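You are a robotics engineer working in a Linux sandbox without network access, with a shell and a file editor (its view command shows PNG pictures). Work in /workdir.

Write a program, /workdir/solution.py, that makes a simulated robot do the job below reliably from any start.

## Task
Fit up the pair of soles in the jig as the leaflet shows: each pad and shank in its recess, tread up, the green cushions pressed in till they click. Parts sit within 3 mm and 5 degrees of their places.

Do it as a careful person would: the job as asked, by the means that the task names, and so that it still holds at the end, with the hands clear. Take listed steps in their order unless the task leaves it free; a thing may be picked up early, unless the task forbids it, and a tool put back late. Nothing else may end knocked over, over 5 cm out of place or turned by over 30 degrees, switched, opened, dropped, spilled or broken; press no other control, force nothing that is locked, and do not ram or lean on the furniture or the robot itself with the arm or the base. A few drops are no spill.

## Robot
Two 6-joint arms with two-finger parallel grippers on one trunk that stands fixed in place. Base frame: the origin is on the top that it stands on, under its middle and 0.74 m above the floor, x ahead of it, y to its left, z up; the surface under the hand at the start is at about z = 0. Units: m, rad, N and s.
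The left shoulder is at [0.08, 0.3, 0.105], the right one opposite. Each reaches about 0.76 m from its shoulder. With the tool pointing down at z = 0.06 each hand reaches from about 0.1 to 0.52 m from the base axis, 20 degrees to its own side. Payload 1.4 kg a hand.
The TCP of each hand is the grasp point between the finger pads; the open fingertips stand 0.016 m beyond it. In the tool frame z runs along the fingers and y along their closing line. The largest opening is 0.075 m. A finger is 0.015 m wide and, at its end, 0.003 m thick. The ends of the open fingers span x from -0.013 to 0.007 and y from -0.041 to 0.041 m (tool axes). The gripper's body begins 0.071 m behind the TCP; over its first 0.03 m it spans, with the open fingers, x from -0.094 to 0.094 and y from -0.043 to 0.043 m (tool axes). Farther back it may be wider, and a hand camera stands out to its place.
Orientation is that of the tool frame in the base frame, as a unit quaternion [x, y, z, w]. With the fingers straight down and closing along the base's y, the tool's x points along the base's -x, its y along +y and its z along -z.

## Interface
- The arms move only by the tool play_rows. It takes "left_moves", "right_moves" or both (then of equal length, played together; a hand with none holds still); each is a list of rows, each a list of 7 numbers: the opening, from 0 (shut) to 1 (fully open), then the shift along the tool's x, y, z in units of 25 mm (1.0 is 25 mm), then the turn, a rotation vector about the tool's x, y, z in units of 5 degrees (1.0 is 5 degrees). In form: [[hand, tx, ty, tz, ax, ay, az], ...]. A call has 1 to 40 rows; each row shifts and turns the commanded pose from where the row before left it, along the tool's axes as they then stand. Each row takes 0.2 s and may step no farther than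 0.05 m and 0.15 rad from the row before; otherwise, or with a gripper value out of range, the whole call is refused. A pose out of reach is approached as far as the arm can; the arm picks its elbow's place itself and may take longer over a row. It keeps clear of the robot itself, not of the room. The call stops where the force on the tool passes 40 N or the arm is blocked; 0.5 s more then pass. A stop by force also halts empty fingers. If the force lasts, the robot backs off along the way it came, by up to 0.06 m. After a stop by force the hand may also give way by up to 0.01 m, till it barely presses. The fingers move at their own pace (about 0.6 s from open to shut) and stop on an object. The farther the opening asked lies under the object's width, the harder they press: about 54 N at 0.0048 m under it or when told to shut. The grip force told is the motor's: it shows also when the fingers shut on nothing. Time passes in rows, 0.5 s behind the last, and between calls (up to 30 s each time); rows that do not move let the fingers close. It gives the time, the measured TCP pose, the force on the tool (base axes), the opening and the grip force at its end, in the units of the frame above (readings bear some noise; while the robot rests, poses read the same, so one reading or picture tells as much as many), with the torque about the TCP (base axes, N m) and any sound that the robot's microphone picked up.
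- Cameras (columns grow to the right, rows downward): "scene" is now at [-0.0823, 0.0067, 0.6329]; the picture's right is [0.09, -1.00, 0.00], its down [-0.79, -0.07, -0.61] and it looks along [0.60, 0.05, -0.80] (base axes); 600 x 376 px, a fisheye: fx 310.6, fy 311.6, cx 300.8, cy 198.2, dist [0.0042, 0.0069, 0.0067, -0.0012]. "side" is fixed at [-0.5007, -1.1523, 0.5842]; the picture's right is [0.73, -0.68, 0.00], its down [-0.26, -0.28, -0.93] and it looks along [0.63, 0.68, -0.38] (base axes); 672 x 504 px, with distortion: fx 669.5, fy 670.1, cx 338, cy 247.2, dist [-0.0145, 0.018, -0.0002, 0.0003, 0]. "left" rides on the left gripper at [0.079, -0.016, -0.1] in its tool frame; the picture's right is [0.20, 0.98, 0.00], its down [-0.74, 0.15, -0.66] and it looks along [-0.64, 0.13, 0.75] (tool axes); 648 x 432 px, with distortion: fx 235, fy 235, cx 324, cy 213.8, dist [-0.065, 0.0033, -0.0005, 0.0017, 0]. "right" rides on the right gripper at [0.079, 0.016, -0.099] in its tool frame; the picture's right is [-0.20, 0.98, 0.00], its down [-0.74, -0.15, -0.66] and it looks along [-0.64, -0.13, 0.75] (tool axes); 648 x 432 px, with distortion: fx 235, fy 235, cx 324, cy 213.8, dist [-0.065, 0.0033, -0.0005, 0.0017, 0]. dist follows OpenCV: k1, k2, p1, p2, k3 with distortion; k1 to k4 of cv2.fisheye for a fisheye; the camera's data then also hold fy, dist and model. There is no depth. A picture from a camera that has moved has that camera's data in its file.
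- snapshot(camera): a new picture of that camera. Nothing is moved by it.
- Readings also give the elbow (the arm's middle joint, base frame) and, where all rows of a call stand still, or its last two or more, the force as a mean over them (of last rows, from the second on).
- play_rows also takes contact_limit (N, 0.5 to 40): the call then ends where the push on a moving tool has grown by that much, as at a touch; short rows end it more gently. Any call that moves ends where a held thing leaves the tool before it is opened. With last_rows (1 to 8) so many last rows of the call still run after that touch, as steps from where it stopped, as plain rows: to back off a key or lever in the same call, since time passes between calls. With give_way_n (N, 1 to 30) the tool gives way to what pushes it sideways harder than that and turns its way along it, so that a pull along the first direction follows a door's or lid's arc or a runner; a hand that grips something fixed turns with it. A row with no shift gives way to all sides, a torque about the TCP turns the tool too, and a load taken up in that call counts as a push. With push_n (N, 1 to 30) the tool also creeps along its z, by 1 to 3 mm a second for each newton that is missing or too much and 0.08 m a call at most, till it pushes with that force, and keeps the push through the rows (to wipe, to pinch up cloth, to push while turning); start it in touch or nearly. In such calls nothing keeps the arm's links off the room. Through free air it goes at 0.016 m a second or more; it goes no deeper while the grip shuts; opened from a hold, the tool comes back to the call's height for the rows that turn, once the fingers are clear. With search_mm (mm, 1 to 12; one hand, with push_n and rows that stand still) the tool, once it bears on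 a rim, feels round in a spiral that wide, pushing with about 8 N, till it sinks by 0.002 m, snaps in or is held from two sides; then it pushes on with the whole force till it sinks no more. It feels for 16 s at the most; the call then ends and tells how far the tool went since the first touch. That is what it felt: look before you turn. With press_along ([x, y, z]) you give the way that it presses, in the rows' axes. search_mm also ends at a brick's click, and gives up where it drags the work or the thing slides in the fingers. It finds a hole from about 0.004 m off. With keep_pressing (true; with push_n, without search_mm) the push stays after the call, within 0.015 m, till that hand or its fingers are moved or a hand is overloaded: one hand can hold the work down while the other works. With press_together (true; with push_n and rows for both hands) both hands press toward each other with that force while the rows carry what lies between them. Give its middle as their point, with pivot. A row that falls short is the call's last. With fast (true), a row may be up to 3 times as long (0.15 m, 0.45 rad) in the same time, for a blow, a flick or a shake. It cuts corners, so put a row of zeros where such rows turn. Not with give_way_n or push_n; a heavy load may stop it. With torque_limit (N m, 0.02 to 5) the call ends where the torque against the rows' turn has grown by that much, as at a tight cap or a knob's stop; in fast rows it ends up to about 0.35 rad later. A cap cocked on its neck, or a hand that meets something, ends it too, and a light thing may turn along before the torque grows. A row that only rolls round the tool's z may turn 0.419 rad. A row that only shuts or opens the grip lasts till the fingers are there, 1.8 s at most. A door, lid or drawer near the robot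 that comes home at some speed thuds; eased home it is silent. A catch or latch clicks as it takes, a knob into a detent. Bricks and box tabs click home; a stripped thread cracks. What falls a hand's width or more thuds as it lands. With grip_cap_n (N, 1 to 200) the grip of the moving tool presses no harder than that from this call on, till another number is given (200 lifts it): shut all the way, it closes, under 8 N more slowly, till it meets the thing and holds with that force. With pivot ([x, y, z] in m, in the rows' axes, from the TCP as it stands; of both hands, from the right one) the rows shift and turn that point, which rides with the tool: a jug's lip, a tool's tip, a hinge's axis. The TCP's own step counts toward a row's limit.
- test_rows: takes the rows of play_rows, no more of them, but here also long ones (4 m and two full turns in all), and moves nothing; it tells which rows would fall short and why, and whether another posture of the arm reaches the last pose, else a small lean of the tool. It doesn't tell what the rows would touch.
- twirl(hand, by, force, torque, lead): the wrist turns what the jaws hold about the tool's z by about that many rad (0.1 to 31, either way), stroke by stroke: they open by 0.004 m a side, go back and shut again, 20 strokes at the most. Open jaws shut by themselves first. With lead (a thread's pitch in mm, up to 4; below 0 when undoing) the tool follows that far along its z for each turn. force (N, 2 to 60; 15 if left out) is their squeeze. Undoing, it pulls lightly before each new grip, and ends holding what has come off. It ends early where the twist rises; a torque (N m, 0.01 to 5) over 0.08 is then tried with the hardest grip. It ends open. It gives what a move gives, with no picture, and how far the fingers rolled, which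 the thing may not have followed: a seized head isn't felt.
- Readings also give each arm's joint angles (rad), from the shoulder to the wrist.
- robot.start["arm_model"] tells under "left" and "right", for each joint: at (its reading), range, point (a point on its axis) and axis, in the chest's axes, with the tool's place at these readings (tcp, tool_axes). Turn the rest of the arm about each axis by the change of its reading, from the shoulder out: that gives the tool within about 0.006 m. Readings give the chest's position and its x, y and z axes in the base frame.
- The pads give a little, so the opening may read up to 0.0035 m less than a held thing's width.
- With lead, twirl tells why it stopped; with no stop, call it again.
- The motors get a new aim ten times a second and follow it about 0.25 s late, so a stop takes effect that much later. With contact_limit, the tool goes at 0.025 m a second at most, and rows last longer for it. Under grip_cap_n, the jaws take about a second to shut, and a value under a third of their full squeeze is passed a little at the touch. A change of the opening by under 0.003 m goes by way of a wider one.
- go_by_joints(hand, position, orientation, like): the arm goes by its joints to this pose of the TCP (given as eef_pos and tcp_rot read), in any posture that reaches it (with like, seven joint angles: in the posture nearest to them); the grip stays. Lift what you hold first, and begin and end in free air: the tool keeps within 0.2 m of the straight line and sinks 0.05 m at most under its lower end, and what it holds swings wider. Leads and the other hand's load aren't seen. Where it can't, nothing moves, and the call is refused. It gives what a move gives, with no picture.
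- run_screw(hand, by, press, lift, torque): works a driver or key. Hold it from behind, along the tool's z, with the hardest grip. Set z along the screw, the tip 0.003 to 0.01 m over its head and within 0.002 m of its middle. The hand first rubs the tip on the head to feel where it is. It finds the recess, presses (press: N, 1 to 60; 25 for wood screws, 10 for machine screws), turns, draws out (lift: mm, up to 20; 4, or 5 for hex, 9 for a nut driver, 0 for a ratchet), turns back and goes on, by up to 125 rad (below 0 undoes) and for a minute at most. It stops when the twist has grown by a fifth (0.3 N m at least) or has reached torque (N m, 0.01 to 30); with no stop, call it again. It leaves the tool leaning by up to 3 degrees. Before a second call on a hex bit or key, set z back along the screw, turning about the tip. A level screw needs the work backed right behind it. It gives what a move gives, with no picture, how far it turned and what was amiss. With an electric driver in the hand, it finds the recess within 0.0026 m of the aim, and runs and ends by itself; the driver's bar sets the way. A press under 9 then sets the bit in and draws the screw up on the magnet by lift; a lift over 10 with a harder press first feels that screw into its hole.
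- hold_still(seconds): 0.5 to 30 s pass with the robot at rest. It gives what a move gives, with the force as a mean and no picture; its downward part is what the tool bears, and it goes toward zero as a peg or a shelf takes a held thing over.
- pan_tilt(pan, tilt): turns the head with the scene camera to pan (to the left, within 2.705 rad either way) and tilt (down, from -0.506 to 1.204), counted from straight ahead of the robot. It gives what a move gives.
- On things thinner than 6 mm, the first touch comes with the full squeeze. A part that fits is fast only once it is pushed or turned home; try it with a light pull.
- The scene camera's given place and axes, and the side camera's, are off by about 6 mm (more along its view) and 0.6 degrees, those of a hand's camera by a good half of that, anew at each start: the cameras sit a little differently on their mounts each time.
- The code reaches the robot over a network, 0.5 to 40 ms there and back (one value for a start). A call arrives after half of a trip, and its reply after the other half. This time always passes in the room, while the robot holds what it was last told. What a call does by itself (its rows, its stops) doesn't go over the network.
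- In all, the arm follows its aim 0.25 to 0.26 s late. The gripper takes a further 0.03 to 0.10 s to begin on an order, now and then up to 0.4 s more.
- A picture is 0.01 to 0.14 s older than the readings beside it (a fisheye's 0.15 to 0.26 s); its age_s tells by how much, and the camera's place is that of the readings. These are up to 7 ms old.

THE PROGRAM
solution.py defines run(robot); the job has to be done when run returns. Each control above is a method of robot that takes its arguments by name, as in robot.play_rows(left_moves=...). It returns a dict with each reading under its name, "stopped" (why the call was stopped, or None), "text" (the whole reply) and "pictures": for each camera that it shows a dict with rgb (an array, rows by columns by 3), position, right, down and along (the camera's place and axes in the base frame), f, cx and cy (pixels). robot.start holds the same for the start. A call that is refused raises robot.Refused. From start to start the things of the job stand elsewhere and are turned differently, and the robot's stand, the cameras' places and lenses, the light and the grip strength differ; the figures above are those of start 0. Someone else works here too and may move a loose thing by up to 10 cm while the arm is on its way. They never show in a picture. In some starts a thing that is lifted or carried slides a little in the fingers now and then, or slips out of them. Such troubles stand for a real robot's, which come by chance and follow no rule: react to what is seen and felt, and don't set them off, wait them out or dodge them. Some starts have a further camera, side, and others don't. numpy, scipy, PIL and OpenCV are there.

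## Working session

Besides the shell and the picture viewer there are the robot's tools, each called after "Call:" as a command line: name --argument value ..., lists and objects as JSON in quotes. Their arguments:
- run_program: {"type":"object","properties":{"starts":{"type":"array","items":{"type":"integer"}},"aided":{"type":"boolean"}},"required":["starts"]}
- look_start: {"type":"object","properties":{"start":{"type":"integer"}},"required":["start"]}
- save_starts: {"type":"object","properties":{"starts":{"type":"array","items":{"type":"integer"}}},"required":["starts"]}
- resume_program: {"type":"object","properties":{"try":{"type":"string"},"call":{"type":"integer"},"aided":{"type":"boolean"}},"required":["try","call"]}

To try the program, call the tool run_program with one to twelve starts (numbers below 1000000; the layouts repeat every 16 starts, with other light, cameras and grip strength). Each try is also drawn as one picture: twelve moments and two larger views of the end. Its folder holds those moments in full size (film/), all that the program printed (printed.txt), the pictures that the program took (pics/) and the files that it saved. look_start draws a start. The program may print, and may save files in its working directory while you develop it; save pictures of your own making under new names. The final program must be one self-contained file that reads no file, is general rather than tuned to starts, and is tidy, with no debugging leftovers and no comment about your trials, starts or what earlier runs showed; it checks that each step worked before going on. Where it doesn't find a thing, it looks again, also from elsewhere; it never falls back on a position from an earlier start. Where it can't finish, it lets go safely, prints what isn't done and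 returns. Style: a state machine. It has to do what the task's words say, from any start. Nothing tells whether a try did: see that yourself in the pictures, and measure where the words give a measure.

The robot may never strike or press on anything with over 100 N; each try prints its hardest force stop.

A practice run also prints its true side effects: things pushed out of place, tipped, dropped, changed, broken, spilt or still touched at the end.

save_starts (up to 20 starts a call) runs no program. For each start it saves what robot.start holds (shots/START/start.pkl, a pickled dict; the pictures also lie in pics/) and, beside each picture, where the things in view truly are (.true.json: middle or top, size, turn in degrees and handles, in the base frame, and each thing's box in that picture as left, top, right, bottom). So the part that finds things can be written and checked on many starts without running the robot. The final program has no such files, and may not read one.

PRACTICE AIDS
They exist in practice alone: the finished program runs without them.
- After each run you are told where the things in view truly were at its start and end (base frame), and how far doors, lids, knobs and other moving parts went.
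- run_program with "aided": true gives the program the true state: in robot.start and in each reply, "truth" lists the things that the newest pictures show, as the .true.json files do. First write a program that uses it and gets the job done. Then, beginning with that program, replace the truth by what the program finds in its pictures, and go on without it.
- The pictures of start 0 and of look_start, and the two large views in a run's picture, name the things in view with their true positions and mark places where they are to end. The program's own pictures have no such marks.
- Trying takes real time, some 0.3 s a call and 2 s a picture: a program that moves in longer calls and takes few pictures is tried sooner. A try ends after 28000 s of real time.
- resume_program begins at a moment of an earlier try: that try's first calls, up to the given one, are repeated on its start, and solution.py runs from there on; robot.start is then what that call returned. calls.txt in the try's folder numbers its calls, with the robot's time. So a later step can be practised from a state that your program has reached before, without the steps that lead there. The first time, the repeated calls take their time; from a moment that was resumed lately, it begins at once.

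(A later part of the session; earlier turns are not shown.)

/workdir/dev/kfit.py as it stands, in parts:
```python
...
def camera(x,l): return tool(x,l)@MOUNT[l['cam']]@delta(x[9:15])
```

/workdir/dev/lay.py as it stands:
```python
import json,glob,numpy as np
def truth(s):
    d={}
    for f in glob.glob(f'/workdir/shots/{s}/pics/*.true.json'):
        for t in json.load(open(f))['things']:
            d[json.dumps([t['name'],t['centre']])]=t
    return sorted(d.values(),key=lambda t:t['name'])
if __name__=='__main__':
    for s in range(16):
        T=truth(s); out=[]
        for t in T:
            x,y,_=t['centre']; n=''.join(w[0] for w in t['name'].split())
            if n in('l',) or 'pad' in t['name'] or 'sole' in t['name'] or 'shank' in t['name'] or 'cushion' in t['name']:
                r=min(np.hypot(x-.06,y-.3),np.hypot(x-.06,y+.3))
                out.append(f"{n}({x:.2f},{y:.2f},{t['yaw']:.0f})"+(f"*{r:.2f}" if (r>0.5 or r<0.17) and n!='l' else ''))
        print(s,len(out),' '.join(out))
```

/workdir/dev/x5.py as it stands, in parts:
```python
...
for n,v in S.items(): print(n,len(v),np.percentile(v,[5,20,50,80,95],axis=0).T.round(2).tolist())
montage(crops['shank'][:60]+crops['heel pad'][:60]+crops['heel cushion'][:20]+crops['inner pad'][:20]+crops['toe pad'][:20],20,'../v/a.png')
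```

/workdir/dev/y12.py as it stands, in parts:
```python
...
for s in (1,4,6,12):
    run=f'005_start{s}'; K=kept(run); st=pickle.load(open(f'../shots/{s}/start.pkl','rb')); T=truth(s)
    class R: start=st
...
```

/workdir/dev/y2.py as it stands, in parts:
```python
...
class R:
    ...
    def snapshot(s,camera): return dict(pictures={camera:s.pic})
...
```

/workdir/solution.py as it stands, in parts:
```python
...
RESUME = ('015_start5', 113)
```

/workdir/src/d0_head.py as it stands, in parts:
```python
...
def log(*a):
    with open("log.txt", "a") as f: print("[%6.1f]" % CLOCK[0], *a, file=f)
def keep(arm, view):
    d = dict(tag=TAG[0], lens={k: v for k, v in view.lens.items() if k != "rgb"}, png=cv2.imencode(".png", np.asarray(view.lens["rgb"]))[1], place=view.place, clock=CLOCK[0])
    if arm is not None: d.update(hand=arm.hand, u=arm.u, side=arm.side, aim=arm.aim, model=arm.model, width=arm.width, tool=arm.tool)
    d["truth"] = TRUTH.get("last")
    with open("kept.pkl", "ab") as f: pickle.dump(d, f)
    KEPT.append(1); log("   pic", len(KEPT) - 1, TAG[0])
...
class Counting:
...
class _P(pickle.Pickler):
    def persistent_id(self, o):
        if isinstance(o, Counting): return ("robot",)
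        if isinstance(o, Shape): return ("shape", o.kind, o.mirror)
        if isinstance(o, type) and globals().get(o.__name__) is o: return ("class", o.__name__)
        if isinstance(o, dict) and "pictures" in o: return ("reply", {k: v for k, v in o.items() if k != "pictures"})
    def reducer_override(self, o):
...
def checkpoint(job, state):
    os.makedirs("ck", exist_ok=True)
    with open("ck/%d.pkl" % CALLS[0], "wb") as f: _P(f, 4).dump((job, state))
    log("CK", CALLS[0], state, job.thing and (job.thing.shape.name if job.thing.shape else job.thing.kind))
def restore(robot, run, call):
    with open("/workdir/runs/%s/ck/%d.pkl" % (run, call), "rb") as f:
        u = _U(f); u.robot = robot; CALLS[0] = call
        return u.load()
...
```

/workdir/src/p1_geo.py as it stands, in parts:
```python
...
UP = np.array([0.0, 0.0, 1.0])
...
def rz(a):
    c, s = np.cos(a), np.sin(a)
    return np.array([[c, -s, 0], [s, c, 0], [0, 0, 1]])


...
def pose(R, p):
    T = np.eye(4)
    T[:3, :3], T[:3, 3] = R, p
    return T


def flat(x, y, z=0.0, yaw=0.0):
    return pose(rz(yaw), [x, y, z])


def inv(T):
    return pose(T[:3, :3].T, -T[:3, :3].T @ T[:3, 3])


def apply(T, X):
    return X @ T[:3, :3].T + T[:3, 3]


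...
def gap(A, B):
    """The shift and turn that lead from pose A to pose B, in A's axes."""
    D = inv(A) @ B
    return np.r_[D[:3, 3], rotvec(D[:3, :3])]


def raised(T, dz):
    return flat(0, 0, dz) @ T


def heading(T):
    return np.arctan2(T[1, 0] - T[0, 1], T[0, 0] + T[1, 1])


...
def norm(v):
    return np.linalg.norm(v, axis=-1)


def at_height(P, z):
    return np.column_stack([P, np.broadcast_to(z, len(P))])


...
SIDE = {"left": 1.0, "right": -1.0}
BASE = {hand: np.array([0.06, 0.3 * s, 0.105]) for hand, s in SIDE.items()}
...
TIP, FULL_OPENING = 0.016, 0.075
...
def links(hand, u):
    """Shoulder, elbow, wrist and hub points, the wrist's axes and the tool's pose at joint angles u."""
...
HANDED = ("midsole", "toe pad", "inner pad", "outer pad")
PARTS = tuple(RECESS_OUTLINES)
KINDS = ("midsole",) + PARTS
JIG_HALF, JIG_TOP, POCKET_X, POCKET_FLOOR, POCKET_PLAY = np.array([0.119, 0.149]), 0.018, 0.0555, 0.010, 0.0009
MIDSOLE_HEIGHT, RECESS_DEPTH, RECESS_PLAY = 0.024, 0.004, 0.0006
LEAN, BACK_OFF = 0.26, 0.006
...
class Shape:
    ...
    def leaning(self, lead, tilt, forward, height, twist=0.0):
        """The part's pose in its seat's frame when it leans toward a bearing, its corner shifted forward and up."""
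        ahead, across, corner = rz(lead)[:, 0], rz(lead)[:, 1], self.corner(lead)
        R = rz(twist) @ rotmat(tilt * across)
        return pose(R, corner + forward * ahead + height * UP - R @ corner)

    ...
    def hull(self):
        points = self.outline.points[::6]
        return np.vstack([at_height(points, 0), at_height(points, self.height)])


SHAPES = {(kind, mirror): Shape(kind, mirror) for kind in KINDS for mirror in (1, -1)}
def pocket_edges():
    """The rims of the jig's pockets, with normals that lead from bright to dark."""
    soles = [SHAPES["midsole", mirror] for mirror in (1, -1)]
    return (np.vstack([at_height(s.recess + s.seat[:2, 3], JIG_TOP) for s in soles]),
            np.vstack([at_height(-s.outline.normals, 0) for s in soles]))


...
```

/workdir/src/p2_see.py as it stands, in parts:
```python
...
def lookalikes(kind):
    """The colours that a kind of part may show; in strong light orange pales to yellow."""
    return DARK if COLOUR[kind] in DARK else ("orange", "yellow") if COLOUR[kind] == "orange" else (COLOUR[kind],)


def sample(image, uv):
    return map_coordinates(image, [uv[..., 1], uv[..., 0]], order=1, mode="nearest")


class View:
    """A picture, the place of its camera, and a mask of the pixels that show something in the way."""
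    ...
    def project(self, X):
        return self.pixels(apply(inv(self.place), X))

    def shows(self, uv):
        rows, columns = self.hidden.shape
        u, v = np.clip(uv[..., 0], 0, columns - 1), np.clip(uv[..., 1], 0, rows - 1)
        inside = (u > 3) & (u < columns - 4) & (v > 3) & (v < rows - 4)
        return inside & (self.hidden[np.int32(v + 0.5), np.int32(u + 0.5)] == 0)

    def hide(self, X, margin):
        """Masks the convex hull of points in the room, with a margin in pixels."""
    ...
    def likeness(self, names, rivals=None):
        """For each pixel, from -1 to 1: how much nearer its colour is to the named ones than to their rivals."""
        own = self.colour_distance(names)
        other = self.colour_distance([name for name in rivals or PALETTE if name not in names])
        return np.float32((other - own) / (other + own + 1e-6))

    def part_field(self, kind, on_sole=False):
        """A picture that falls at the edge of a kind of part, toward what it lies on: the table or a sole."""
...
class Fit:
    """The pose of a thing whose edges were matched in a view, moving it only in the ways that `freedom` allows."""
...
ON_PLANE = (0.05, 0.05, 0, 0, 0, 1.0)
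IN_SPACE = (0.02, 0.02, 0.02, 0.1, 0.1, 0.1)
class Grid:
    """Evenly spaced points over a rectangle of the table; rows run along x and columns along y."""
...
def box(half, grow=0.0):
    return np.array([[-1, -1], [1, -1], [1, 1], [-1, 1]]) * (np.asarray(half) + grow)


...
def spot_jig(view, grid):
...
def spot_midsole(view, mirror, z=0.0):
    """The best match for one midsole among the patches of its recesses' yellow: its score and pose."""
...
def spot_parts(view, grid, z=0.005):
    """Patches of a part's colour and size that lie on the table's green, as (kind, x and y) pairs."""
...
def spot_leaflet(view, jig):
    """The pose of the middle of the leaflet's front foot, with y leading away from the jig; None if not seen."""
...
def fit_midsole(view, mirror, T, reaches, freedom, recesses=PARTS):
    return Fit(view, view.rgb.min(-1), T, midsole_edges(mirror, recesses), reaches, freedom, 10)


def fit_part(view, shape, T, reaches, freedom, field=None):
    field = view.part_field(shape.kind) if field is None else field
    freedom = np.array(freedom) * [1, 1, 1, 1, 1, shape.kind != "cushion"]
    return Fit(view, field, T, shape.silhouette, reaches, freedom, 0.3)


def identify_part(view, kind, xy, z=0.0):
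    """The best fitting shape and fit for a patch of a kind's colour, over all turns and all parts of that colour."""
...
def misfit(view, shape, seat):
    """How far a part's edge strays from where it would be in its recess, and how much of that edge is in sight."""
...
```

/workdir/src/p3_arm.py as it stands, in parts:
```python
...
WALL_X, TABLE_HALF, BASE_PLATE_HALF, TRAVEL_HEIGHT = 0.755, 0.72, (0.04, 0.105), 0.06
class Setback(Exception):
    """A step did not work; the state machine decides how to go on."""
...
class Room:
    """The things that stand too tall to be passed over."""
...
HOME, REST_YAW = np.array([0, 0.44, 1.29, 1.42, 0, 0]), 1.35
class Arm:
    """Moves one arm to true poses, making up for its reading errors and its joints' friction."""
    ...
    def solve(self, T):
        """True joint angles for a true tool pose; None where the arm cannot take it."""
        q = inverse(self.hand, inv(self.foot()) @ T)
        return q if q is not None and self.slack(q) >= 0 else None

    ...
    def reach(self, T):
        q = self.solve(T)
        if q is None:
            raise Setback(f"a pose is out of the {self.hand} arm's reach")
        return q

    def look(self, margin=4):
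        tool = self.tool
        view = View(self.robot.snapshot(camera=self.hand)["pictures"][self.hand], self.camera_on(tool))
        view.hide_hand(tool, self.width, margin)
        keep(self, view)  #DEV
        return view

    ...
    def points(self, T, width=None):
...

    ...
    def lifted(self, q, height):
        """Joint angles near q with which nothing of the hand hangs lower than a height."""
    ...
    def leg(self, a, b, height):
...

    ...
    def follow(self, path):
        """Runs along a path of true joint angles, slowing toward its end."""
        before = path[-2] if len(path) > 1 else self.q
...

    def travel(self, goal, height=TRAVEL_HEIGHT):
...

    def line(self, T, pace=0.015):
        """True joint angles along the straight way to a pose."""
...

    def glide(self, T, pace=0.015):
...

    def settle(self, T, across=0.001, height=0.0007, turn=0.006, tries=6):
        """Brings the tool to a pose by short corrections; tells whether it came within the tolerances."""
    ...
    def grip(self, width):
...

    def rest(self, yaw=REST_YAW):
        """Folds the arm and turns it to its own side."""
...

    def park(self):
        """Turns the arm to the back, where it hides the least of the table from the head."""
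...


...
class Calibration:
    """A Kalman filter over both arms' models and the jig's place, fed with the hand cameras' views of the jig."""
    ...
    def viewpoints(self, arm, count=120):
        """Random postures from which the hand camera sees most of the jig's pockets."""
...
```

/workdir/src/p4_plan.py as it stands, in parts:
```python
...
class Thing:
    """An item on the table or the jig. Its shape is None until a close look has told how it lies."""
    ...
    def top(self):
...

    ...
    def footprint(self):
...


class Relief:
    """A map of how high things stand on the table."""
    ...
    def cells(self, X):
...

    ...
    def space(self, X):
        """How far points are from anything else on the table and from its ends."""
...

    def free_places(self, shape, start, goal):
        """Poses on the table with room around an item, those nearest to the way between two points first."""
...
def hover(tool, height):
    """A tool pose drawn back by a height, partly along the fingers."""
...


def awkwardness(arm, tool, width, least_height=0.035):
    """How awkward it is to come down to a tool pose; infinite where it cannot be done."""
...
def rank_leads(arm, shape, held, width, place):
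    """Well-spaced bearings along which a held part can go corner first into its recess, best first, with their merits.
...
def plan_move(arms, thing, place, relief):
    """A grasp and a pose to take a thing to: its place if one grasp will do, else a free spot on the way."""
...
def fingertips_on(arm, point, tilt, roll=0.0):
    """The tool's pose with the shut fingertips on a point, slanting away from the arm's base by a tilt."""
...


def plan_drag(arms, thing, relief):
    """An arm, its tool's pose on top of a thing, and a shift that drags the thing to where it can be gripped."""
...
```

```bash
cd /workdir; cat > src/p5_job.py <<'EOF'
# ----------------------------------------------------------------------------------------------------- the job

TABLE = Grid((-0.01, -0.95), (0.76, 0.85), 0.003)
NEARLY_ON_PLANE = (0.005, 0.005, 0.001, 0.002, 0.002, 0.02)
SOLE_TOP = POCKET_FLOOR + MIDSOLE_HEIGHT
STAGES = (("midsole",), ("shank",), ("cushion",), ("heel pad", "inner pad", "outer pad", "toe pad"))
# Offsets in mm by which open fingers rock a midsole until it drops into its pocket.
ROCKING = [(0, 0), (3.5, 0), (0, 0), (-3.5, 0), (0, 0), (0, 5), (0, 10), (3, 9), (-3, 9), (0, 5), (0, 0), (0, -5),
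           (0, -10), (3, -9), (-3, -9), (0, -5), (0, 0), (3.5, 0), (0, 0), (-3.5, 0), (0, 0)]
MOST_SETBACKS, MOST_SURVEYS, MOST_STEPS = 25, 12, 500


class Job:
    """The state machine. Each state is a method that returns the name of the next one."""

    def __init__(self, robot):
        self.robot, self.room = robot, Room()
        self.arms = {hand: Arm(robot, hand, self.room) for hand in SIDE}
        self.arm = self.arms["left"]
        self.calibrated, self.head_seat = False, None
        self.loose, self.seated, self.clicked, self.inspected = [], {}, set(), False
        self.thing = self.grasp = self.target = self.held = None
        self.setbacks = self.surveys = self.vain_surveys = 0

    def run(self, state="locate"):
        for _ in range(MOST_STEPS):
            if state == "finish":
                break
            checkpoint(self, state)  #DEV
            try:
                state = getattr(self, state)()
            except (Setback, self.robot.Refused) as trouble:
                print(f"{state}: {trouble}")
                log("SETBACK", state, trouble)  #DEV
                self.setbacks += 1
                state = "recover" if self.setbacks < MOST_SETBACKS else "finish"
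        self.finish()

    # What is known.

    def open_seats(self, kinds):
        return [SHAPES[kind, mirror] for kind in kinds for mirror in (1, -1) if (kind, mirror) not in self.seated]

    def place_of(self, shape):
        base = self.room.jig if shape.kind == "midsole" else self.place_of(SHAPES["midsole", shape.mirror])
        return base @ shape.seat

    def relief(self):
        """The relief of all things but the one in work."""
        return Relief(self.room, self.arms, [t for t in self.loose + list(self.seated.values()) if t is not self.thing])

    def lying_at(self, xy, yaw):
        """The pose of a part that lies on whatever stands there."""
        soles = [thing for thing in self.seated.values() if thing.kind == "midsole"]
        relief = Relief(self.room, self.arms, soles)
        return flat(*xy, max(0.0, relief.heights[relief.cells(xy)] - 0.002), yaw)

    def holding(self):
        return self.held is not None and self.arm.width > self.grasp.width - 0.01

    # Looking.

    def use(self, arm):
        """Makes an arm the working one, with the other out of its way."""
        for other in self.arms.values():
            if other is not arm and other.q[0] * SIDE[other.hand] < REST_YAW - 0.1:
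                other.rest()
        self.arm = arm

    def head_view(self, pan):
        self.robot.pan_tilt(pan=float(pan), tilt=0.98)
        self.robot.hold_still(seconds=0.5)
        view = View(self.robot.snapshot(camera="scene")["pictures"]["scene"])
        if self.head_seat is not None:
            view.place = view.place @ self.head_seat
        keep(None, view)  #DEV
        return view

    def hide_arms(self, view):
        cube = 0.035 * np.array(list(itertools.product((-1, 1), repeat=3)))
        for arm in self.arms.values():
            foot = apply(arm.foot(), BASE[arm.hand]) * [1, 1, 0]
            joints = np.vstack([foot + 0.035 * UP, apply(arm.foot(), np.array(links(arm.hand, arm.q)[:4]))])
            for a, b in zip(joints, joints[1:]):
                view.hide(np.vstack([a + cube, b + cube]), 2)
            view.hide(arm.points(arm.tool), 4)
            view.hide(foot + at_height(box(BASE_PLATE_HALF), 0.01), 1)

    def hand_view(self, point, distance, skip=0):
        """A hand camera's view of a point, from the best place after so many others."""
        options = viewpoints(self.arms, point, distance)
        if not options:
            raise Setback("no hand camera can get a view of the place")
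        arm, q = options[skip % len(options)]
        self.use(arm)
        arm.opening = 1.0
        arm.travel(q)
        return arm.look()

    def take_stock(self, view, grid):
        """Strikes out the things that a view shows to be gone, and lists those that are new in it."""
        table, (low, high) = view.likeness(["table"]), grid.xy[[0, -1], [0, -1]]
        for thing in [t for t in self.loose if np.all((low < t.xy) & (t.xy < high))]:
            uv = view.project(at_height(0.6 * thing.xy + 0.4 * thing.footprint(), thing.top[2] - 0.003))
            if view.shows(uv).all() and np.mean(sample(table, uv) > 0) > 0.8:
                log("   gone", thing.kind, thing.xy)  #DEV
                self.loose.remove(thing)
        for shape in self.open_seats(["midsole"]):
            if all(thing.shape is not shape for thing in self.loose):
                score, T = spot_midsole(view, shape.mirror)
                log("   midsole", round(score, 2), T[:2, 3])  #DEV
                if score > 0.55 and all(norm(T[:2, 3] - t.xy) > 0.05 for t in self.seated.values()):
                    self.loose.append(Thing("midsole", T, shape))
        relief = Relief(self.room, self.arms, [thing for thing in self.loose if thing.kind == "midsole"])
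        for kind, xy in spot_parts(view, grid):
            if relief.space(np.array([[*xy, 0]])) > 0.008 and all(norm(xy - t.xy) > 0.025 for t in self.loose):
                log("   new", kind, xy)  #DEV
                self.loose.append(Thing(kind, flat(*xy)))

    def refit(self, view, thing, reaches):
        if thing.kind == "midsole":
            return fit_midsole(view, thing.shape.mirror, thing.pose, (12,) + reaches, IN_SPACE)
        field = view.part_field(thing.kind, not thing.on_table and self.held is None)
        return fit_part(view, thing.shape, thing.pose, reaches, ON_PLANE, field)

    def matches(self, view, thing):
        """Shapes and fits of what looks like a thing in a view, the likeliest first."""
        if thing.shape is not None:
            yield thing.shape, self.refit(view, thing, (8, 6, 4, 2, 2))
        if thing.kind == "midsole":
            for other in self.seated.values():
                view.hide(apply(other.pose, other.shape.hull()), 2)
            for z in (0.0, JIG_TOP):
                T = spot_midsole(view, thing.shape.mirror, z)[1]
                yield thing.shape, fit_midsole(view, thing.shape.mirror, T, (12, 8, 6, 4, 2, 2), IN_SPACE)
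            return
        if not thing.on_table:
            yield identify_part(view, thing.kind, thing.xy, thing.pose[2, 3])
        others = [t.xy for t in self.loose if t is not thing]
        spots = [xy for kind, xy in spot_parts(view, Grid(thing.xy - 0.16, thing.xy + 0.16, 0.0015))
                 if lookalikes(kind) == lookalikes(thing.kind)
                 and all(norm(xy - other) > min(0.025, norm(xy - thing.xy)) for other in others)]
        for xy in sorted(spots, key=lambda xy: norm(xy - thing.xy))[:3]:
            yield identify_part(view, thing.kind, xy)

    def recognise(self, view, thing):
        """Finds a thing near where it is thought to lie, and notes its shape and pose; tells whether it was there."""
        for shape, fit in self.matches(view, thing):
            log("   match", shape.name, round(fit.support, 2), round(fit.seen, 2), fit.pose[:3, 3], np.degrees(heading(fit.pose)).round(1), (gap(thing.pose, fit.pose) * 1e3).round(1))  #DEV
            if fit.support > 0.65 and fit.seen > 0.4:
                if thing.shape is None or shape.kind != thing.kind or shape.kind in HANDED:
                    thing.kind, thing.shape = shape.kind, shape
                thing.pose = fit.pose
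                return True
        return False

    def sight_place(self, view, shape, T, near):
        """Where a view shows an item's place to be, leaving out the item itself at pose T; None if it doesn't show."""
        view.hide(apply(T, shape.hull()), 4)
        for other in self.seated.values():
            if other.kind != "midsole" or shape.kind == "midsole":
                view.hide(apply(other.pose, other.shape.hull()), 3)
        base = near @ inv(shape.seat)
        if shape.kind == "midsole":
            fit = Fit(view, view.rgb[..., 0], base, pocket_edges(), (6, 4, 2, 2), NEARLY_ON_PLANE, 4)
        else:
            empty = [kind for kind in PARTS if (kind, shape.mirror) not in self.seated]
            fit = fit_midsole(view, shape.mirror, base, (7, 4, 2, 2), NEARLY_ON_PLANE, empty)
        log("   place", round(fit.support, 2), round(fit.seen, 2), (gap(near, fit.pose @ shape.seat) * 1e3).round(1))  #DEV
        return fit.pose @ shape.seat if fit.support > 0.55 and fit.seen > 0.12 else None

    def sits(self, view, thing):
        """Tells whether a view shows an item lying in its place."""
        shape, hidden = thing.shape, view.hidden.copy()
        place = self.sight_place(view, shape, thing.pose, thing.pose)
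        view.hidden = hidden
        if shape.kind == "midsole":
            fit = self.refit(view, thing, (8, 5, 3, 2, 2))
            miss = np.abs(gap(thing.pose if place is None else place, fit.pose))
            log("   sits", round(fit.support, 2), round(fit.seen, 2), (miss * 1e3).round(1))  #DEV
            return fit.support > 0.6 and bool(np.all(miss < [0.004, 0.004, 0.003, 0.015, 0.035, 0.03]))
        stray, seen = (np.inf, 0.0) if place is None else misfit(view, shape, place)
        log("   sits", shape.name, round(stray * 1e3, 1), round(seen, 2), tru(thing.kind, thing.xy))  #DEV
        return stray < 0.0033 and seen > 0.6

    def confirm(self, thing, view):
        """Checks a placed item in a view and, if in doubt, in two more; lists it as loose again if it is not in place."""
        if self.sits(view, thing) or any(self.sits(self.hand_view(thing.top, look_distance(thing), k), thing) for k in (0, 1)):
            return True
        print(f"the {thing.shape.name} does not sit in its place")
        del self.seated[thing.kind, thing.shape.mirror]
        thing.pose = raised(thing.pose, 0.002)
        self.loose.append(thing)
        return False

    # Handling.

    def come_above(self, tool):
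        arm = self.arm
        above = arm.reach(tool)
        arm.travel(arm.lifted(above, TRAVEL_HEIGHT))
        arm.follow(arm.leg(arm.q, above, 0.0))

    def carry_to(self, T):
        self.come_above(T @ inv(self.held))
        if not self.holding():
            raise Setback(f"the {self.thing.kind} is no longer in the fingers")

    def let_go(self, extra):
        arm = self.arm
        arm.grip(arm.width + extra)
        arm.load, self.held = np.zeros((0, 3)), None
        arm.glide(hover(arm.tool, 0.03))

    def rock_in(self):
        """Lowers the held midsole onto its pocket, loosens the grip and rocks it until it drops in."""
        arm = self.arm

        def at(height, x=0.0, y=0.0):
            return arm.reach(self.target @ flat(x, y, height) @ inv(self.held))

        arm.follow([at(JIG_TOP - POCKET_FLOOR + above) for above in (0.008, 0.004, 0.001, -0.002)])
        arm.grip(arm.width + 0.003)
        arm.follow([at(0.003, x / 1000, y / 1000) for x, y in ROCKING for _ in range(2)])

    def lead_in(self, lead):
        """Dips the held part's corner into its recess, pushes that against the wall and lays the part down."""
        arm, shape = self.arm, self.thing.shape
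        ahead, corner = self.target[:3, :3] @ rz(lead)[:, 0], shape.corner(lead)

        def tool(tilt, forward, height, twist=0.0):
            return self.target @ shape.leaning(lead, tilt * LEAN, forward, height, twist) @ inv(self.held)

        def pushing(T, push, press):
            return arm.pushing(T, push * ahead - press * UP)

        arm.follow([arm.reach(tool(tilt, -BACK_OFF, 0.017)) for tilt in (0.25, 0.5, 0.75, 0.9, 1, 1)]
                   + [arm.reach(tool(1, -BACK_OFF, height)) for height in (0.015, 0.013, 0.011, 0.009)])
        poised = tool(1, -BACK_OFF, 0.009)
        if norm((apply(arm.tool @ self.held, corner) - apply(poised @ self.held, corner))[:2]) > 0.002:
            arm.settle(poised, across=0.0015, height=0.0025, turn=0.015, tries=3)
        arm.follow([arm.reach(tool(1, -BACK_OFF, height)) for height in (0.007, 0.005, 0.003, 0.001, 0)]
                   + [pushing(tool(1, -BACK_OFF, 0), 0, press) for press in (0.7, 1.5)])
        arm.follow([pushing(tool(1, k * 0.0005 - (1 - k) * BACK_OFF, 0), 2.5 * k, 1.5) for k in (0.25, 0.5, 0.75, 1, 1)]
                   + [pushing(tool(tilt, 0.0005, 0), 2.5, 2) for tilt in np.linspace(1, 0, 11)])
        arm.follow([pushing(tool(0, 0.0005, 0, twist), 2, 3) for twist in np.radians([1, 2, 0, -2, -2, 0])]
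                   + [pushing(tool(0, 0, 0), 0, 3)])

    def aim_again(self):
        """Looks at the held item's place and corrects the target; gives the item's offset from it, or None."""
        T = self.arm.tool @ self.held
        place = self.sight_place(self.arm.look(), self.thing.shape, T, self.target)
        if place is None:
            return None
        self.target = place
        return gap(place, T)

    # The states.

    def locate(self):
        """Finds the jig and the leaflet with the head camera."""
        for arm in self.arms.values():
            arm.rest()
        for pan in (0.0, -0.3, 0.3):
            view = self.head_view(pan)
            score, self.room.jig = spot_jig(view, Grid((0.1, -0.6), (0.64, 0.6), 0.006))
            self.room.leaflet = spot_leaflet(view, self.room.jig)
            log("jig", score, self.room.jig[:2, 3], self.room.leaflet is not None)  #DEV
            if score > 0.3 and self.room.leaflet is not None:
                return "calibrate"
        raise Setback("the jig and its leaflet were not seen")

    def calibrate(self):
        """Learns both arms' errors on the jig, and then the head camera's."""
        seen_at, calibration = self.room.jig, Calibration(self.arms, self.room)
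        for arm in self.arms.values():
            self.use(arm)
            if not calibration.calibrate(arm):
                raise Setback(f"the {arm.hand} hand's camera did not find the jig")
            arm.park()
        view = self.head_view(0.0)
        fit = Fit(view, view.rgb[..., 0], seen_at, pocket_edges(), (4, 3, 2, 2), (0.01, 0.01, 0.006, 0.003, 0.003, 0.03), 4)
        self.head_seat = inv(view.place) @ self.room.jig @ inv(fit.pose) @ view.place
        log("head", fit.support, (gap(np.eye(4), self.head_seat) * 1e3).round(1))  #DEV
        self.room.leaflet = self.room.jig @ inv(fit.pose) @ self.room.leaflet
        self.calibrated = True
        return "choose"

    def choose(self):
        """Takes up the nearest item of the first stage that is not yet done."""
        if not self.calibrated:
            return "locate"
        for (kind, mirror), self.thing in self.seated.items():
            if kind == "cushion" and mirror not in self.clicked:
                return "press"
        kinds = next(([seat.kind for seat in self.open_seats(stage)] for stage in STAGES if self.open_seats(stage)), None)
        if kinds is None:
            return "finish" if self.inspected else "inspect"
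        things = ([t for t in self.loose if t.kind in kinds]
                  or [t for t in self.loose if t.shape is None and lookalikes(t.kind) in map(lookalikes, kinds)])
        if not things:
            return "survey" if self.surveys < MOST_SURVEYS and self.vain_surveys < 4 else "finish"
        self.thing = min(things, key=lambda t: norm(t.xy - self.arm.tool[:2, 3]) + t.on_table)
        return "find"

    def survey(self):
        """Looks for loose things with the head camera and, where that was in vain, with the hand cameras."""
        self.surveys, self.vain_surveys = self.surveys + 1, self.vain_surveys + 1
        if self.vain_surveys % 2:
            for arm in self.arms.values():
                if arm.q[0] * SIDE[arm.hand] < 2.1:
                    arm.park()
            for pan in (0.0, 0.55, -0.55):
                view = self.head_view(pan)
                self.hide_arms(view)
                self.take_stock(view, TABLE)
            return "choose"
        known = len(self.loose)
        for x, y in itertools.product((0.13, 0.36, 0.58), (-0.5, -0.24, 0.24, 0.5)):
            point = np.array([x, self.room.jig[1, 3] + y, 0])
            self.take_stock(self.hand_view(point, 0.27, self.vain_surveys // 4), Grid(point[:2] - 0.2, point[:2] + 0.2, 0.002))
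            if len(self.loose) > known:
                break
        return "choose"

    def find(self):
        """Takes a close look at the chosen item and at what lies around it."""
        thing, kind = self.thing, self.thing.kind
        for attempt, farther in enumerate((1, 1.4, 1)):
            view = self.hand_view(thing.top, farther * look_distance(thing), attempt)
            found = self.recognise(view, thing)
            if found:
                break
        if not found or not self.open_seats([thing.kind]):
            self.loose.remove(thing)
            return "choose"
        self.take_stock(view, Grid(thing.xy - 0.13, thing.xy + 0.13, 0.002))
        for other in self.loose:
            if other.shape is None and norm(other.xy - thing.xy) < 0.1:
                self.recognise(view, other)
        return "plan" if thing.kind == kind and thing in self.loose else "choose"

    def plan(self):
        """Settles which sole the item is for, how to grip it and where to take it."""
        thing = self.thing
        if thing.kind not in HANDED:
            thing.shape = min(self.open_seats([thing.kind]), key=lambda shape: norm(self.place_of(shape)[:2, 3] - thing.xy))
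        if (thing.kind, thing.shape.mirror) in self.seated:
            self.loose.remove(thing)
            raise Setback(f"the place of the {thing.shape.name} is taken")
        place, plan = self.place_of(thing.shape), (None, None)
        for turn in np.radians([0, 45, -45, 90]) if thing.kind == "cushion" else [None]:
            if turn is not None:
                thing.pose = flat(*thing.pose[:3, 3], heading(place) + turn)
            plan = plan_move(self.arms, thing, place, self.relief())
            if plan[0] is not None:
                break
        self.grasp, self.target = plan
        log("plan", thing.shape.name, self.grasp and (self.grasp.arm.hand, np.degrees(self.grasp.tilt).round(), self.target is place, self.target[:2, 3]))  #DEV
        return "fetch" if self.grasp is None else "pick"

    def still_there(self):
        """Looks at the item from just above it; gives the state to go on with if it has been moved."""
        thing, expected, shape = self.thing, self.thing.pose, self.thing.shape
        if not self.recognise(self.arm.look(), thing) or thing.shape is not shape:
            return "find"
        if thing.kind == "cushion":
            thing.pose = flat(*thing.pose[:3, 3], heading(expected))
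        moved = gap(expected, thing.pose)
        return "find" if norm(moved[:3]) > 0.012 or norm(moved[3:]) > 0.12 else None

    def fetch(self):
        """Drags an item that cannot be gripped where it lies, with the shut fingertips on its top."""
        thing = self.thing
        arm, tool, shift = plan_drag(self.arms, thing, self.relief())
        log("drag", arm.hand, shift, arm.solve(tool))  #DEV
        self.use(arm)
        arm.opening, planned = 0.0, thing.xy
        self.come_above(hover(tool, 0.035))
        if self.still_there():
            return "find"
        tool = flat(*(thing.xy - planned)) @ tool
        arm.follow(arm.line(hover(tool, 0.012)) + [arm.reach(hover(tool, d)) for d in (0.007, 0.003, 0)]
                   + [arm.pushing(tool, -press * UP) for press in (1.5, 3, 4)])
        way = np.linspace(0, 1, int(norm(shift) / 0.006))
        arm.follow([arm.pushing(flat(*(k * shift)) @ tool, 2 * shift / norm(shift) - 4 * UP) for k in way])
        log("   dragged", (gap(flat(*shift) @ tool, arm.tool) * 1e3).round(1), tru(thing.kind, thing.xy))  #DEV
        tool = flat(*shift) @ tool
        arm.follow([arm.reach(hover(tool, d)) for d in (0, 0.01, 0.02, 0.035)])
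        thing.pose = flat(*shift) @ thing.pose
        return "find"

    def pick(self):
        """Grips the item, lifts it and sees how it sits in the fingers."""
        thing, grasp, arm = self.thing, self.grasp, self.grasp.arm
        self.use(arm)
        arm.opening = grasp.opening / FULL_OPENING
        self.come_above(hover(thing.pose @ grasp.tool, 0.035))
        if self.still_there():
            return "find"
        tool = thing.pose @ grasp.tool
        arm.follow(arm.line(hover(tool, 0.015)) + [arm.reach(hover(tool, d)) for d in (0.008, 0.003, 0.001)])
        arm.settle(tool, across=0.002, turn=0.015)
        arm.grip(0.0)
        log("   width %.1f of %.1f" % (arm.width * 1e3, grasp.width * 1e3), (gap(tool, arm.tool) * 1e3).round(1))  #DEV
        if abs(arm.width - grasp.width + 0.0015) > 0.005:
            arm.grip(grasp.opening)
            raise Setback(f"the fingers missed the {thing.kind}")
        self.held = inv(arm.tool) @ thing.pose
        arm.load, thing.moves = apply(self.held, thing.shape.hull()), thing.moves + 1
        arm.glide(hover(arm.tool, 0.03))
        self.see_held()
        return "place" if self.target[2, 3] > 0.005 else "set_down"

    def see_held(self):
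        arm, thing = self.arm, self.thing
        thing.pose = arm.tool @ self.held
        fit = self.refit(arm.look(), thing, (7, 5, 3, 2, 2))
        log("   held", round(fit.support, 2), round(fit.seen, 2), (gap(thing.pose, fit.pose) * 1e3).round(1), tru(thing.kind, thing.xy), thing.pose[2, 3])  #DEV
        if fit.support > 0.5:
            self.held = inv(arm.tool) @ fit.pose
            arm.load = apply(self.held, thing.shape.hull())

    def set_aside(self):
        """Chooses a free spot on the table for the held item."""
        arm, xy = self.arm, self.arm.tool[:2, 3]
        places = self.relief().free_places(self.thing.shape, xy, xy)
        costs = ((awkwardness(arm, T @ inv(self.held), arm.width + 0.016), T) for T in places)
        options = list(itertools.islice((option for option in costs if np.isfinite(option[0])), 60))
        if not options:
            raise Setback(f"there is no room to put the {self.thing.kind} down")
        self.target = min(options, key=lambda option: option[0])[1]
        return "set_down"

    def set_down(self):
        """Puts the held item on the table, to be gripped anew."""
        arm, thing = self.arm, self.thing
        self.carry_to(raised(self.target, 0.02))
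        arm.glide(raised(self.target, -0.002) @ inv(self.held), 0.008)
        T = arm.tool @ self.held
        thing.pose = flat(*T[:2, 3], 0, heading(T))
        self.let_go(0.016)
        return "find"

    def place(self):
        """Puts the held item into its pocket or recess."""
        arm, thing, shape = self.arm, self.thing, self.thing.shape
        self.carry_to(raised(self.target, 0.02))
        if shape.kind == "midsole":
            self.see_held()
            self.aim_again()
            self.rock_in()
        else:
            leads = [lead for _, lead in rank_leads(arm, shape, self.held, arm.width, self.target)]
            for lead in (3 * leads[:2])[:3]:
                if self.aim_again() is None:
                    raise Setback(f"the recess of the {shape.name} was not seen")
                self.lead_in(lead)
                miss = self.aim_again()
                log("TRIAL", shape.name, round(np.degrees(lead)), None if miss is None else (miss * 1e3).round(1), tru(thing.kind, self.target[:2, 3]))  #DEV
                if miss is not None and miss[2] < 0.002 and norm(miss[:2]) < 0.0025 and self.holding():
                    break
                arm.glide(raised(self.target, 0.018) @ inv(self.held), 0.005)
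            else:
                raise Setback(f"the {shape.name} did not go into its recess")
        self.let_go(0.008)
        self.loose.remove(thing)
        thing.pose, self.seated[shape.kind, shape.mirror] = self.place_of(shape), thing
        self.vain_surveys, self.inspected = 0, False
        return "check"

    def check(self):
        """Sees whether the item just let go lies in its place."""
        self.confirm(self.thing, self.arm.look())
        return "choose"

    def press(self):
        """Presses a cushion with the shut fingertips, harder and harder, until it clicks."""
        thing = self.thing
        arm = min(self.arms.values(), key=lambda arm: norm(thing.xy - BASE[arm.hand][:2]) - 0.1 * (arm is self.arm))
        self.use(arm)
        arm.opening = 0.0
        tool = fingertips_on(arm, thing.top, 0.19)
        self.come_above(hover(tool, 0.035))
        place = self.sight_place(arm.look(), thing.shape, thing.pose, thing.pose)
        if place is not None:
            tool = flat(*(place[:3, 3] - thing.pose[:3, 3])) @ tool
        arm.follow(arm.line(hover(tool, 0.012)) + [arm.reach(hover(tool, d)) for d in (0.008, 0.005, 0.004)])
        arm.settle(hover(tool, 0.004), across=0.002, height=0.002, turn=0.05, tries=2)
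        for force in (4, 10, 16, 22, 28, 34):
            reply = arm.follow([arm.pushing(tool, -(force - less) * UP) for less in (4, 2, 0, 0)])
            log("   press", force, reply[arm.hand + "_ft_force"], (gap(tool, arm.tool) * 1e3).round(1), tru(thing.kind, thing.xy))  #DEV
            if "click" in reply["text"]:
                self.clicked.add(thing.shape.mirror)
                break
        arm.follow([arm.pushing(tool, -force * k * UP) for k in (0.75, 0.5, 0.3, 0.15, 0)]
                   + [arm.reach(hover(tool, d)) for d in (0.005, 0.015, 0.03)])
        if thing.shape.mirror not in self.clicked and self.confirm(thing, arm.look()):
            raise Setback(f"the {thing.shape.name} did not click")
        return "choose"

    def inspect(self):
        """Goes over all parts once more, since later work may have upset them."""
        view = None
        for thing in sorted(self.seated.values(), key=lambda t: (t.shape.mirror, t.xy[0])):
            if thing.kind not in ("midsole", "cushion") and (view is None or not self.sits(view, thing)):
                view = self.hand_view(thing.top + [0.03, 0, 0], 0.22)
                if not self.confirm(thing, view):
                    return "choose"
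        self.inspected = True
        return "choose"

    def recover(self):
        """Gets the hand clear after a setback, and keeps track of what it held."""
        arm = self.arm
        if self.held is not None and not self.holding():
            T = arm.tool @ self.held
            self.thing.pose = self.lying_at(T[:2, 3], heading(T))
            arm.load, self.held = np.zeros((0, 3)), None
        arm.follow(arm.leg(arm.q, arm.lifted(arm.q, TRAVEL_HEIGHT), 0.0))
        return "set_aside" if self.held is not None else "choose"

    def finish(self):
        """Puts down what is still held, takes the hands clear and tells what is not done."""
        steps = [self.set_aside, self.set_down] if self.holding() else []
        for action in steps + [self.arm.rest] + [arm.rest for arm in self.arms.values() if arm is not self.arm]:
            try:
                action()
            except (Setback, self.robot.Refused) as trouble:
                print(f"finish: {trouble}")
        undone = [f"{shape.name} not in place" for shape in self.open_seats(KINDS)]
        undone += [f"{SHAPES['cushion', mirror].name} not clicked in" for mirror in (1, -1) if mirror not in self.clicked]
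        print("not done: " + ", ".join(undone) if undone else "both soles are fitted up")
        log("END", undone)  #DEV


def look_distance(thing):
    return 0.27 if thing.kind == "midsole" else 0.19


def run(robot):
    Job(robot).run()
EOF
cat > src/e8.py <<'EOF'
def run(robot):
    robot = Counting(robot)
    if RESUME:
        job, state = restore(robot, *RESUME)
        fresh = Job(robot)
        for k, v in fresh.__dict__.items(): job.__dict__.setdefault(k, v)
        for t in job.loose + list(job.seated.values()): t.__dict__.setdefault("moves", 0)
        if job.head_seat is not None: job.calibrated = True
        job.run("plan" if state == "pick" else state)
    else:
        Job(robot).run()
EOF
cat >> src/d0_head.py <<'EOF'
def tru(kind, xy):
    T = [t for t in TRUTH.get("last", []) if kind.split()[-1] in t["name"]]
    if not T: return None
    t = min(T, key=lambda t: norm(np.array(t["centre"][:2]) - xy)); return t["centre"], t["yaw"], t["tilt"], t["foot_top_z"]
EOF
sed -i 's/    log("CK", CALLS\[0\], state,/    TAG[0] = state; log("CK", CALLS[0], state,/' src/d0_head.py
cat > dev/t_plan.py <<'EOF'
from ld import *
import ld
S=[int(a) for a in sys.argv[1:]] or range(16)
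NAMES={'heel cushion':'cushion'}
for s in S:
    st=pickle.load(open(f'../shots/{s}/start.pkl','rb')); T=truth(s)
    class R: start=st
    job=Job(R); view=View(st['pictures']['scene']); job.hide_arms(view)
    lf=[t for t in T if t['name']=='leaflet']
    _,job.room.jig=spot_jig(view,Grid((0.25,-0.4),(0.5,0.3),0.006)); job.room.jig=flat(*job.room.jig[:2,3],0,heading(job.room.jig))
    job.room.leaflet=job.room.jig@flat(0,0.185)
    for a in job.arms.values(): a.u=np.array([REST_YAW*SIDE[a.hand],0,1.65,1.3,0,0])
    for t in T:
        n=NAMES.get(t['name'],t['name']); m=-1 if n.startswith('right') else 1; kind=n.replace('left ','').replace('right ','')
        if kind in KINDS: job.loose.append(Thing(kind,flat(*t['centre'][:2],0,np.radians(t['yaw'])),SHAPES[kind,m]))
    print(s,'jig',job.room.jig[:2,3],np.degrees(heading(job.room.jig)).round()); out=[]
    ld.log=lambda *a:None; log=ld.log
    for thing in sorted(job.loose,key=lambda t:KINDS.index(t.kind)):
        job.thing=thing; txt=''; t0=time.time(); x0=thing.xy.round(2)
        nv=len(viewpoints(job.arms,thing.top,look_distance(thing)))
        for n in range(5):
            try:
                state=job.plan()
                if state=='fetch':
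                    arm,tool,shift=plan_drag(job.arms,thing,job.relief()); thing.pose=flat(*shift)@thing.pose; txt+=' DRAG(%s %.2f t%.2f)'%(arm.hand[0],norm(shift),np.arccos(-tool[2,2])); continue
            except Setback as e: txt+=' !!!'+str(e); break
            g=job.grasp; txt+=' %s%d'%(g.arm.hand[0],round(np.degrees(g.tilt))); thing.pose=job.target; thing.moves+=1
            if job.target[2,3]>0.005:
                if thing.kind!='midsole': L=rank_leads(g.arm,thing.shape,inv(g.tool),g.width,job.target); txt+=' m%.1f/%d'%(L[0][0]*1e3,len(L))
                break
        job.loose.remove(thing); job.seated[thing.kind,thing.shape.mirror]=thing; thing.pose=job.place_of(thing.shape)
        out.append('%s%s v%d%s %ds'%(thing.kind[:3],x0 if 'DRAG' in txt or '!' in txt else '',nv,txt,time.time()-t0))
    print('   ',' | '.join(out),flush=True)
EOF
cd dev; (python t_plan.py 0 1 2 3 4 5 6 7 > /tmp/a.txt 2>&1 &  python t_plan.py 8 9 10 11 12 13 14 15 > /tmp/b.txt 2>&1; wait); cat /tmp/a.txt /tmp/b.txt
```

```text
0 jig [ 0.352 -0.154] -88.0
    mid v18 r0 0s | mid v24 l-10 0s | sha v19 l-10 r0 m2.6/4 2s | sha v18 r0 m2.4/6 0s | cus v17 l-10 m2.1/4 1s | cus v19 r0 m1.9/6 1s | toe v17 r-10 r0 m1.4/1 1s | toe[0.12 0.18] v19 DRAG(l 0.09 t0.20) l0 r0 m1.7/1 3s | inn v11 r-30 r0 m4.1/3 2s | inn v30 r0 m3.5/3 1s | out[0.54 0.03] v15 !!!neither arm can get at the left outer pad 1s | out v20 r0 m3.7/3 1s | hee v20 r0 m3.3/4 1s | hee v22 l-10 m3.4/3 0s
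1 jig [0.37  0.032] -88.0
    mid v21 r0 0s | mid v20 l0 0s | sha v18 l0 m2.5/4 0s | sha v20 r0 r0 m2.4/4 1s | cus v15 l-10 m2.2/7 2s | cus v22 r0 m1.9/5 2s | toe v23 r-20 m1.8/1 0s | toe v23 l0 l-10 m1.6/1 1s | inn v19 r0 r-10 m4.9/3 2s | inn[0.15 0.26] v17 DRAG(r 0.09 t0.95) l-10 m4.8/3 3s | out v16 l-20 m3.4/3 0s | out v21 r0 l0 m3.7/3 4s | hee v22 r0 m3.6/4 0s | hee v23 l0 m3.2/5 0s
2 jig [ 0.388 -0.076] -92.0
    mid v19 r0 r0 3s | mid v24 l0 0s | sha v18 r-30 l-10 m2.7/4 2s | sha v20 r0 r0 m2.4/4 2s | cus v27 l0 m1.9/4 2s | cus v18 r0 m1.9/6 1s | toe v21 r0 r-10 m1.6/1 1s | toe v21 l0 r20 m1.2/2 3s | inn v14 r-20 m5.1/5 0s | inn v24 l-20 m5.0/3 0s | out v17 l-30 r0 m3.7/3 4s | out v20 r10 m3.8/3 0s | hee[ 0.64 -0.41] v11 DRAG(r 0.13 t0.65) r0 m3.6/5 1s | hee v22 l20 r0 m3.4/4 3s
3 jig [0.37  0.128] -88.0
    mid v21 l0 0s | mid v15 l0 0s | sha v18 l0 l0 m2.6/6 2s | sha v28 r-10 m2.6/3 0s | cus v19 l0 m1.9/7 1s | cus v21 r-20 m2.1/6 2s | toe v19 r-10 l10 m1.3/2 2s | toe v18 l0 l0 m1.4/2 2s | inn v25 r0 l0 m4.1/3 3s | inn v17 l-10 m4.8/4 0s | out[0.68 0.46] v5 !!!neither arm can get at the left outer pad 0s | out v27 l-20 m4.1/4 0s | hee v22 r0 l0 m3.5/5 2s | hee v20 l0 m3.2/5 0s
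4 jig [ 0.37  -0.286] -92.0
    mid v8 r0 0s | mid v23 r0 0s | sha v18 l30 r0 m2.6/6 5s | sha[ 0.38 -0.77] v15 DRAG(r 0.09 t0.45) r0 m2.4/6 1s | cus v21 r0 m1.9/7 1s | cus v19 r0 m1.9/6 1s | toe v15 r-30 r0 m1.4/1 1s | toe v27 r-20 m1.4/2 0s | inn[ 0.65 -0.66] v5 !!!neither arm can get at the left inner pad 0s | inn v26 l0 r0 m4.0/4 2s | out v24 l0 r0 m3.6/4 2s | out v18 r0 m3.7/4 1s | hee v15 r-20 m3.8/3 0s | hee v28 l-10 r0 m3.4/5 2s
5 jig [ 0.37 -0.07] -92.0
    mid v19 r0 0s | mid v24 l0 0s | sha v25 l0 r0 m2.6/4 2s | sha v18 r0 r0 m2.4/5 2s | cus v20 l0 m1.9/4 2s | cus v23 r0 m1.9/6 1s | toe v19 r0 r-10 m1.6/1 1s | toe v21 l0 r20 m1.2/2 1s | inn v15 r-10 r0 m4.1/3 2s | inn v27 l-20 m5.0/3 0s | out v26 l0 r0 m3.7/3 4s | out v21 r-10 m3.5/3 0s | hee v19 r0 r0 m3.6/5 2s | hee v18 l0 m3.2/4 0s
6 jig [ 0.37  -0.268] -88.0
    mid v9 r10 0s | mid v24 r0 r0 6s | sha v24 l-10 r0 m2.6/6 2s | sha v19 r0 m2.4/6 0s | cus v18 l-30 r0 m1.8/6 4s | cus v12 r-30 r0 m1.9/6 3s | toe v18 r0 m1.7/1 0s | toe v31 r0 m1.7/1 0s | inn v20 r0 m4.1/4 0s | inn v29 r0 m3.8/4 0s | out v27 l0 r0 m3.6/4 2s | out v18 r0 m3.6/3 1s | hee[ 0.63 -0.67] v6 !!!neither arm can get at the left heel pad 0s | hee v33 r-10 m3.3/4 1s
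7 jig [ 0.376 -0.274] -88.0
    mid v16 r0 0s | mid v23 r0 0s | sha v21 l-20 r0 m2.6/6 1s | sha v20 r0 m2.4/6 0s | cus v26 l0 r0 m1.8/6 3s | cus v19 r0 m1.8/6 1s | toe v15 r-30 r0 m1.7/1 1s | toe v19 l30 r0 m1.7/1 4s | inn v15 r20 r0 m4.1/3 2s | inn v28 l0 r0 m4.0/4 2s | out v27 r0 m3.8/4 1s | out v17 r-10 m3.9/4 0s | hee v18 r0 m3.5/5 0s | hee v20 r0 m3.4/5 0s
8 jig [0.37  0.032] -88.0
    mid v20 r0 l0 2s | mid v19 l0 0s | sha v22 l0 l0 m2.5/4 2s | sha v15 r-10 r0 m2.4/4 2s | cus v15 l-20 m2.3/7 1s | cus v14 r-20 m2.2/7 2s | toe v24 r-20 m1.8/1 0s | toe[0.13 0.22] v18 DRAG(l 0.09 t0.20) l0 l-10 m1.6/1 3s | inn v23 r-10 m4.9/3 0s | inn v19 l-10 m4.8/3 0s | out v21 l-20 m3.4/3 0s | out v17 r0 l0 m3.7/3 3s | hee v22 r0 m3.6/4 0s | hee v14 l-20 m3.6/4 0s
9 jig [ 0.37 -0.28] -88.0
    mid v16 r0 0s | mid v24 r0 0s | sha v29 r0 m2.6/6 0s | sha v16 r-10 r0 m2.4/6 2s | cus v29 l0 r0 m1.8/6 3s | cus v18 r0 m1.9/6 1s | toe[ 0.55 -0.74] v6 DRAG(r 0.13 t0.80) r-30 r0 m1.7/1 2s | toe v25 l10 r0 m1.7/1 2s | inn v19 r0 m4.1/4 0s | inn v17 l-30 r0 m4.0/4 2s | out v26 l0 r0 m3.6/4 2s | out v20 r0 m3.6/4 0s | hee[ 0.43 -0.68] v15 DRAG(r 0.05 t0.19) r0 m3.6/5 2s | hee v17 r-10 m3.4/3 0s
10 jig [ 0.364 -0.058] -88.0
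    mid v21 r0 r0 3s | mid v24 l0 0s | sha v25 l0 m2.5/3 0s | sha v19 r0 r0 m2.4/5 2s | cus v18 l0 m1.8/5 2s | cus v15 r-20 m2.1/7 1s | toe v20 r-10 m1.6/1 0s | toe[0.64 0.18] v7 !!!neither arm can get at the right toe pad 0s | inn v18 r-10 m3.9/3 0s | inn v25 l-20 m5.0/3 0s | out v23 r0 m3.6/3 0s | out v16 r10 m3.8/3 0s | hee v20 r0 m3.6/5 0s | hee v16 l-10 l0 m3.2/4 2s
11 jig [0.388 0.032] -92.0
    mid v22 r0 0s | mid v19 l0 0s | sha v22 l0 m2.5/4 0s | sha[ 0.09 -0.16] v15 DRAG(l 0.09 t0.19) r0 m2.4/3 2s | cus v20 l0 m1.9/6 1s | cus v11 r-30 r0 m1.9/4 4s | toe v21 r-20 m1.8/1 0s | toe v18 l-10 l-20 m1.8/1 1s | inn v24 r-20 m3.9/3 0s | inn v23 l-20 m5.0/3 0s | out[0.6  0.27] v12 DRAG(l 0.13 t0.65) l10 m3.8/3 2s | out v21 r0 l0 m3.7/3 3s | hee v21 r0 m3.6/4 0s | hee v19 l0 l0 m3.2/5 2s
12 jig [ 0.364 -0.268] -88.0
    mid v16 r0 0s | mid v24 r0 0s | sha v30 l0 r0 m2.6/6 2s | sha[ 0.64 -0.71] v5 !!!neither arm can get at the left shank 0s | cus v26 l0 r0 m1.8/6 3s | cus v13 r-30 r0 m1.9/6 3s | toe v17 r0 m1.4/1 0s | toe v28 r0 m1.7/1 0s | inn v18 r0 m3.8/4 1s | inn v30 r0 m3.8/4 1s | out v20 l-20 r0 m3.6/4 3s | out v20 r0 m3.6/4 1s | hee[ 0.45 -0.79] v10 DRAG(r 0.13 t0.65) r0 m3.5/5 1s | hee v32 l0 r0 m3.4/5 2s
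13 jig [ 0.37  -0.076] -88.0
    mid v18 r0 0s | mid v24 l0 0s | sha v12 l-30 l-10 m2.7/4 1s | sha v20 r0 m2.4/5 0s | cus v20 l0 m1.9/4 2s | cus v18 r0 m1.9/6 1s | toe v21 r0 r-10 m1.6/1 1s | toe v22 l0 r20 m1.2/2 2s | inn v13 r-30 r0 m4.1/3 2s | inn[0.12 0.19] v18 DRAG(l 0.09 t0.20) l-20 m5.0/3 3s | out v24 l0 r0 m3.7/3 3s | out v18 r0 m3.7/2 0s | hee v21 r0 r0 m3.6/5 3s | hee v23 l0 m3.2/4 0s
14 jig [ 0.37 -0.16] -88.0
    mid v16 r0 0s | mid v23 r0 0s | sha v26 l0 r0 m2.6/4 2s | sha v19 r0 m2.4/6 0s | cus v30 l-10 m2.1/4 2s | cus v18 r0 m1.9/6 1s | toe v13 r-30 r0 m1.4/1 2s | toe v23 l0 r0 m1.4/2 2s | inn v15 r-30 r0 m4.1/3 2s | inn v28 r10 m4.3/3 1s | out[0.63 0.18] v13 DRAG(l 0.13 t0.65) l0 r0 m3.6/3 5s | out v18 r0 m3.6/3 0s | hee v15 r10 m3.8/4 0s | hee v23 l-10 m3.4/3 0s
15 jig [ 0.382 -0.058] -88.0
    mid v19 r0 0s | mid v24 l0 0s | sha v20 l0 l0 m2.5/3 2s | sha v15 r-30 r0 m2.4/4 2s | cus v29 l0 m1.9/4 2s | cus v19 r0 m1.9/6 1s | toe v20 r0 r-10 m1.5/1 1s | toe[0.28 0.29] v24 !!!neither arm can put the right toe pad in its place 0s | inn v12 r-20 r-10 m4.9/3 1s | inn v24 l0 l-20 m5.0/3 2s | out v13 l-20 r0 m3.6/3 4s | out v16 r10 m3.8/3 0s | hee v19 r0 r0 m3.6/5 2s | hee[0.18 0.31] v20 DRAG(l 0.09 t0.20) l0 r0 m3.4/4 4s
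```

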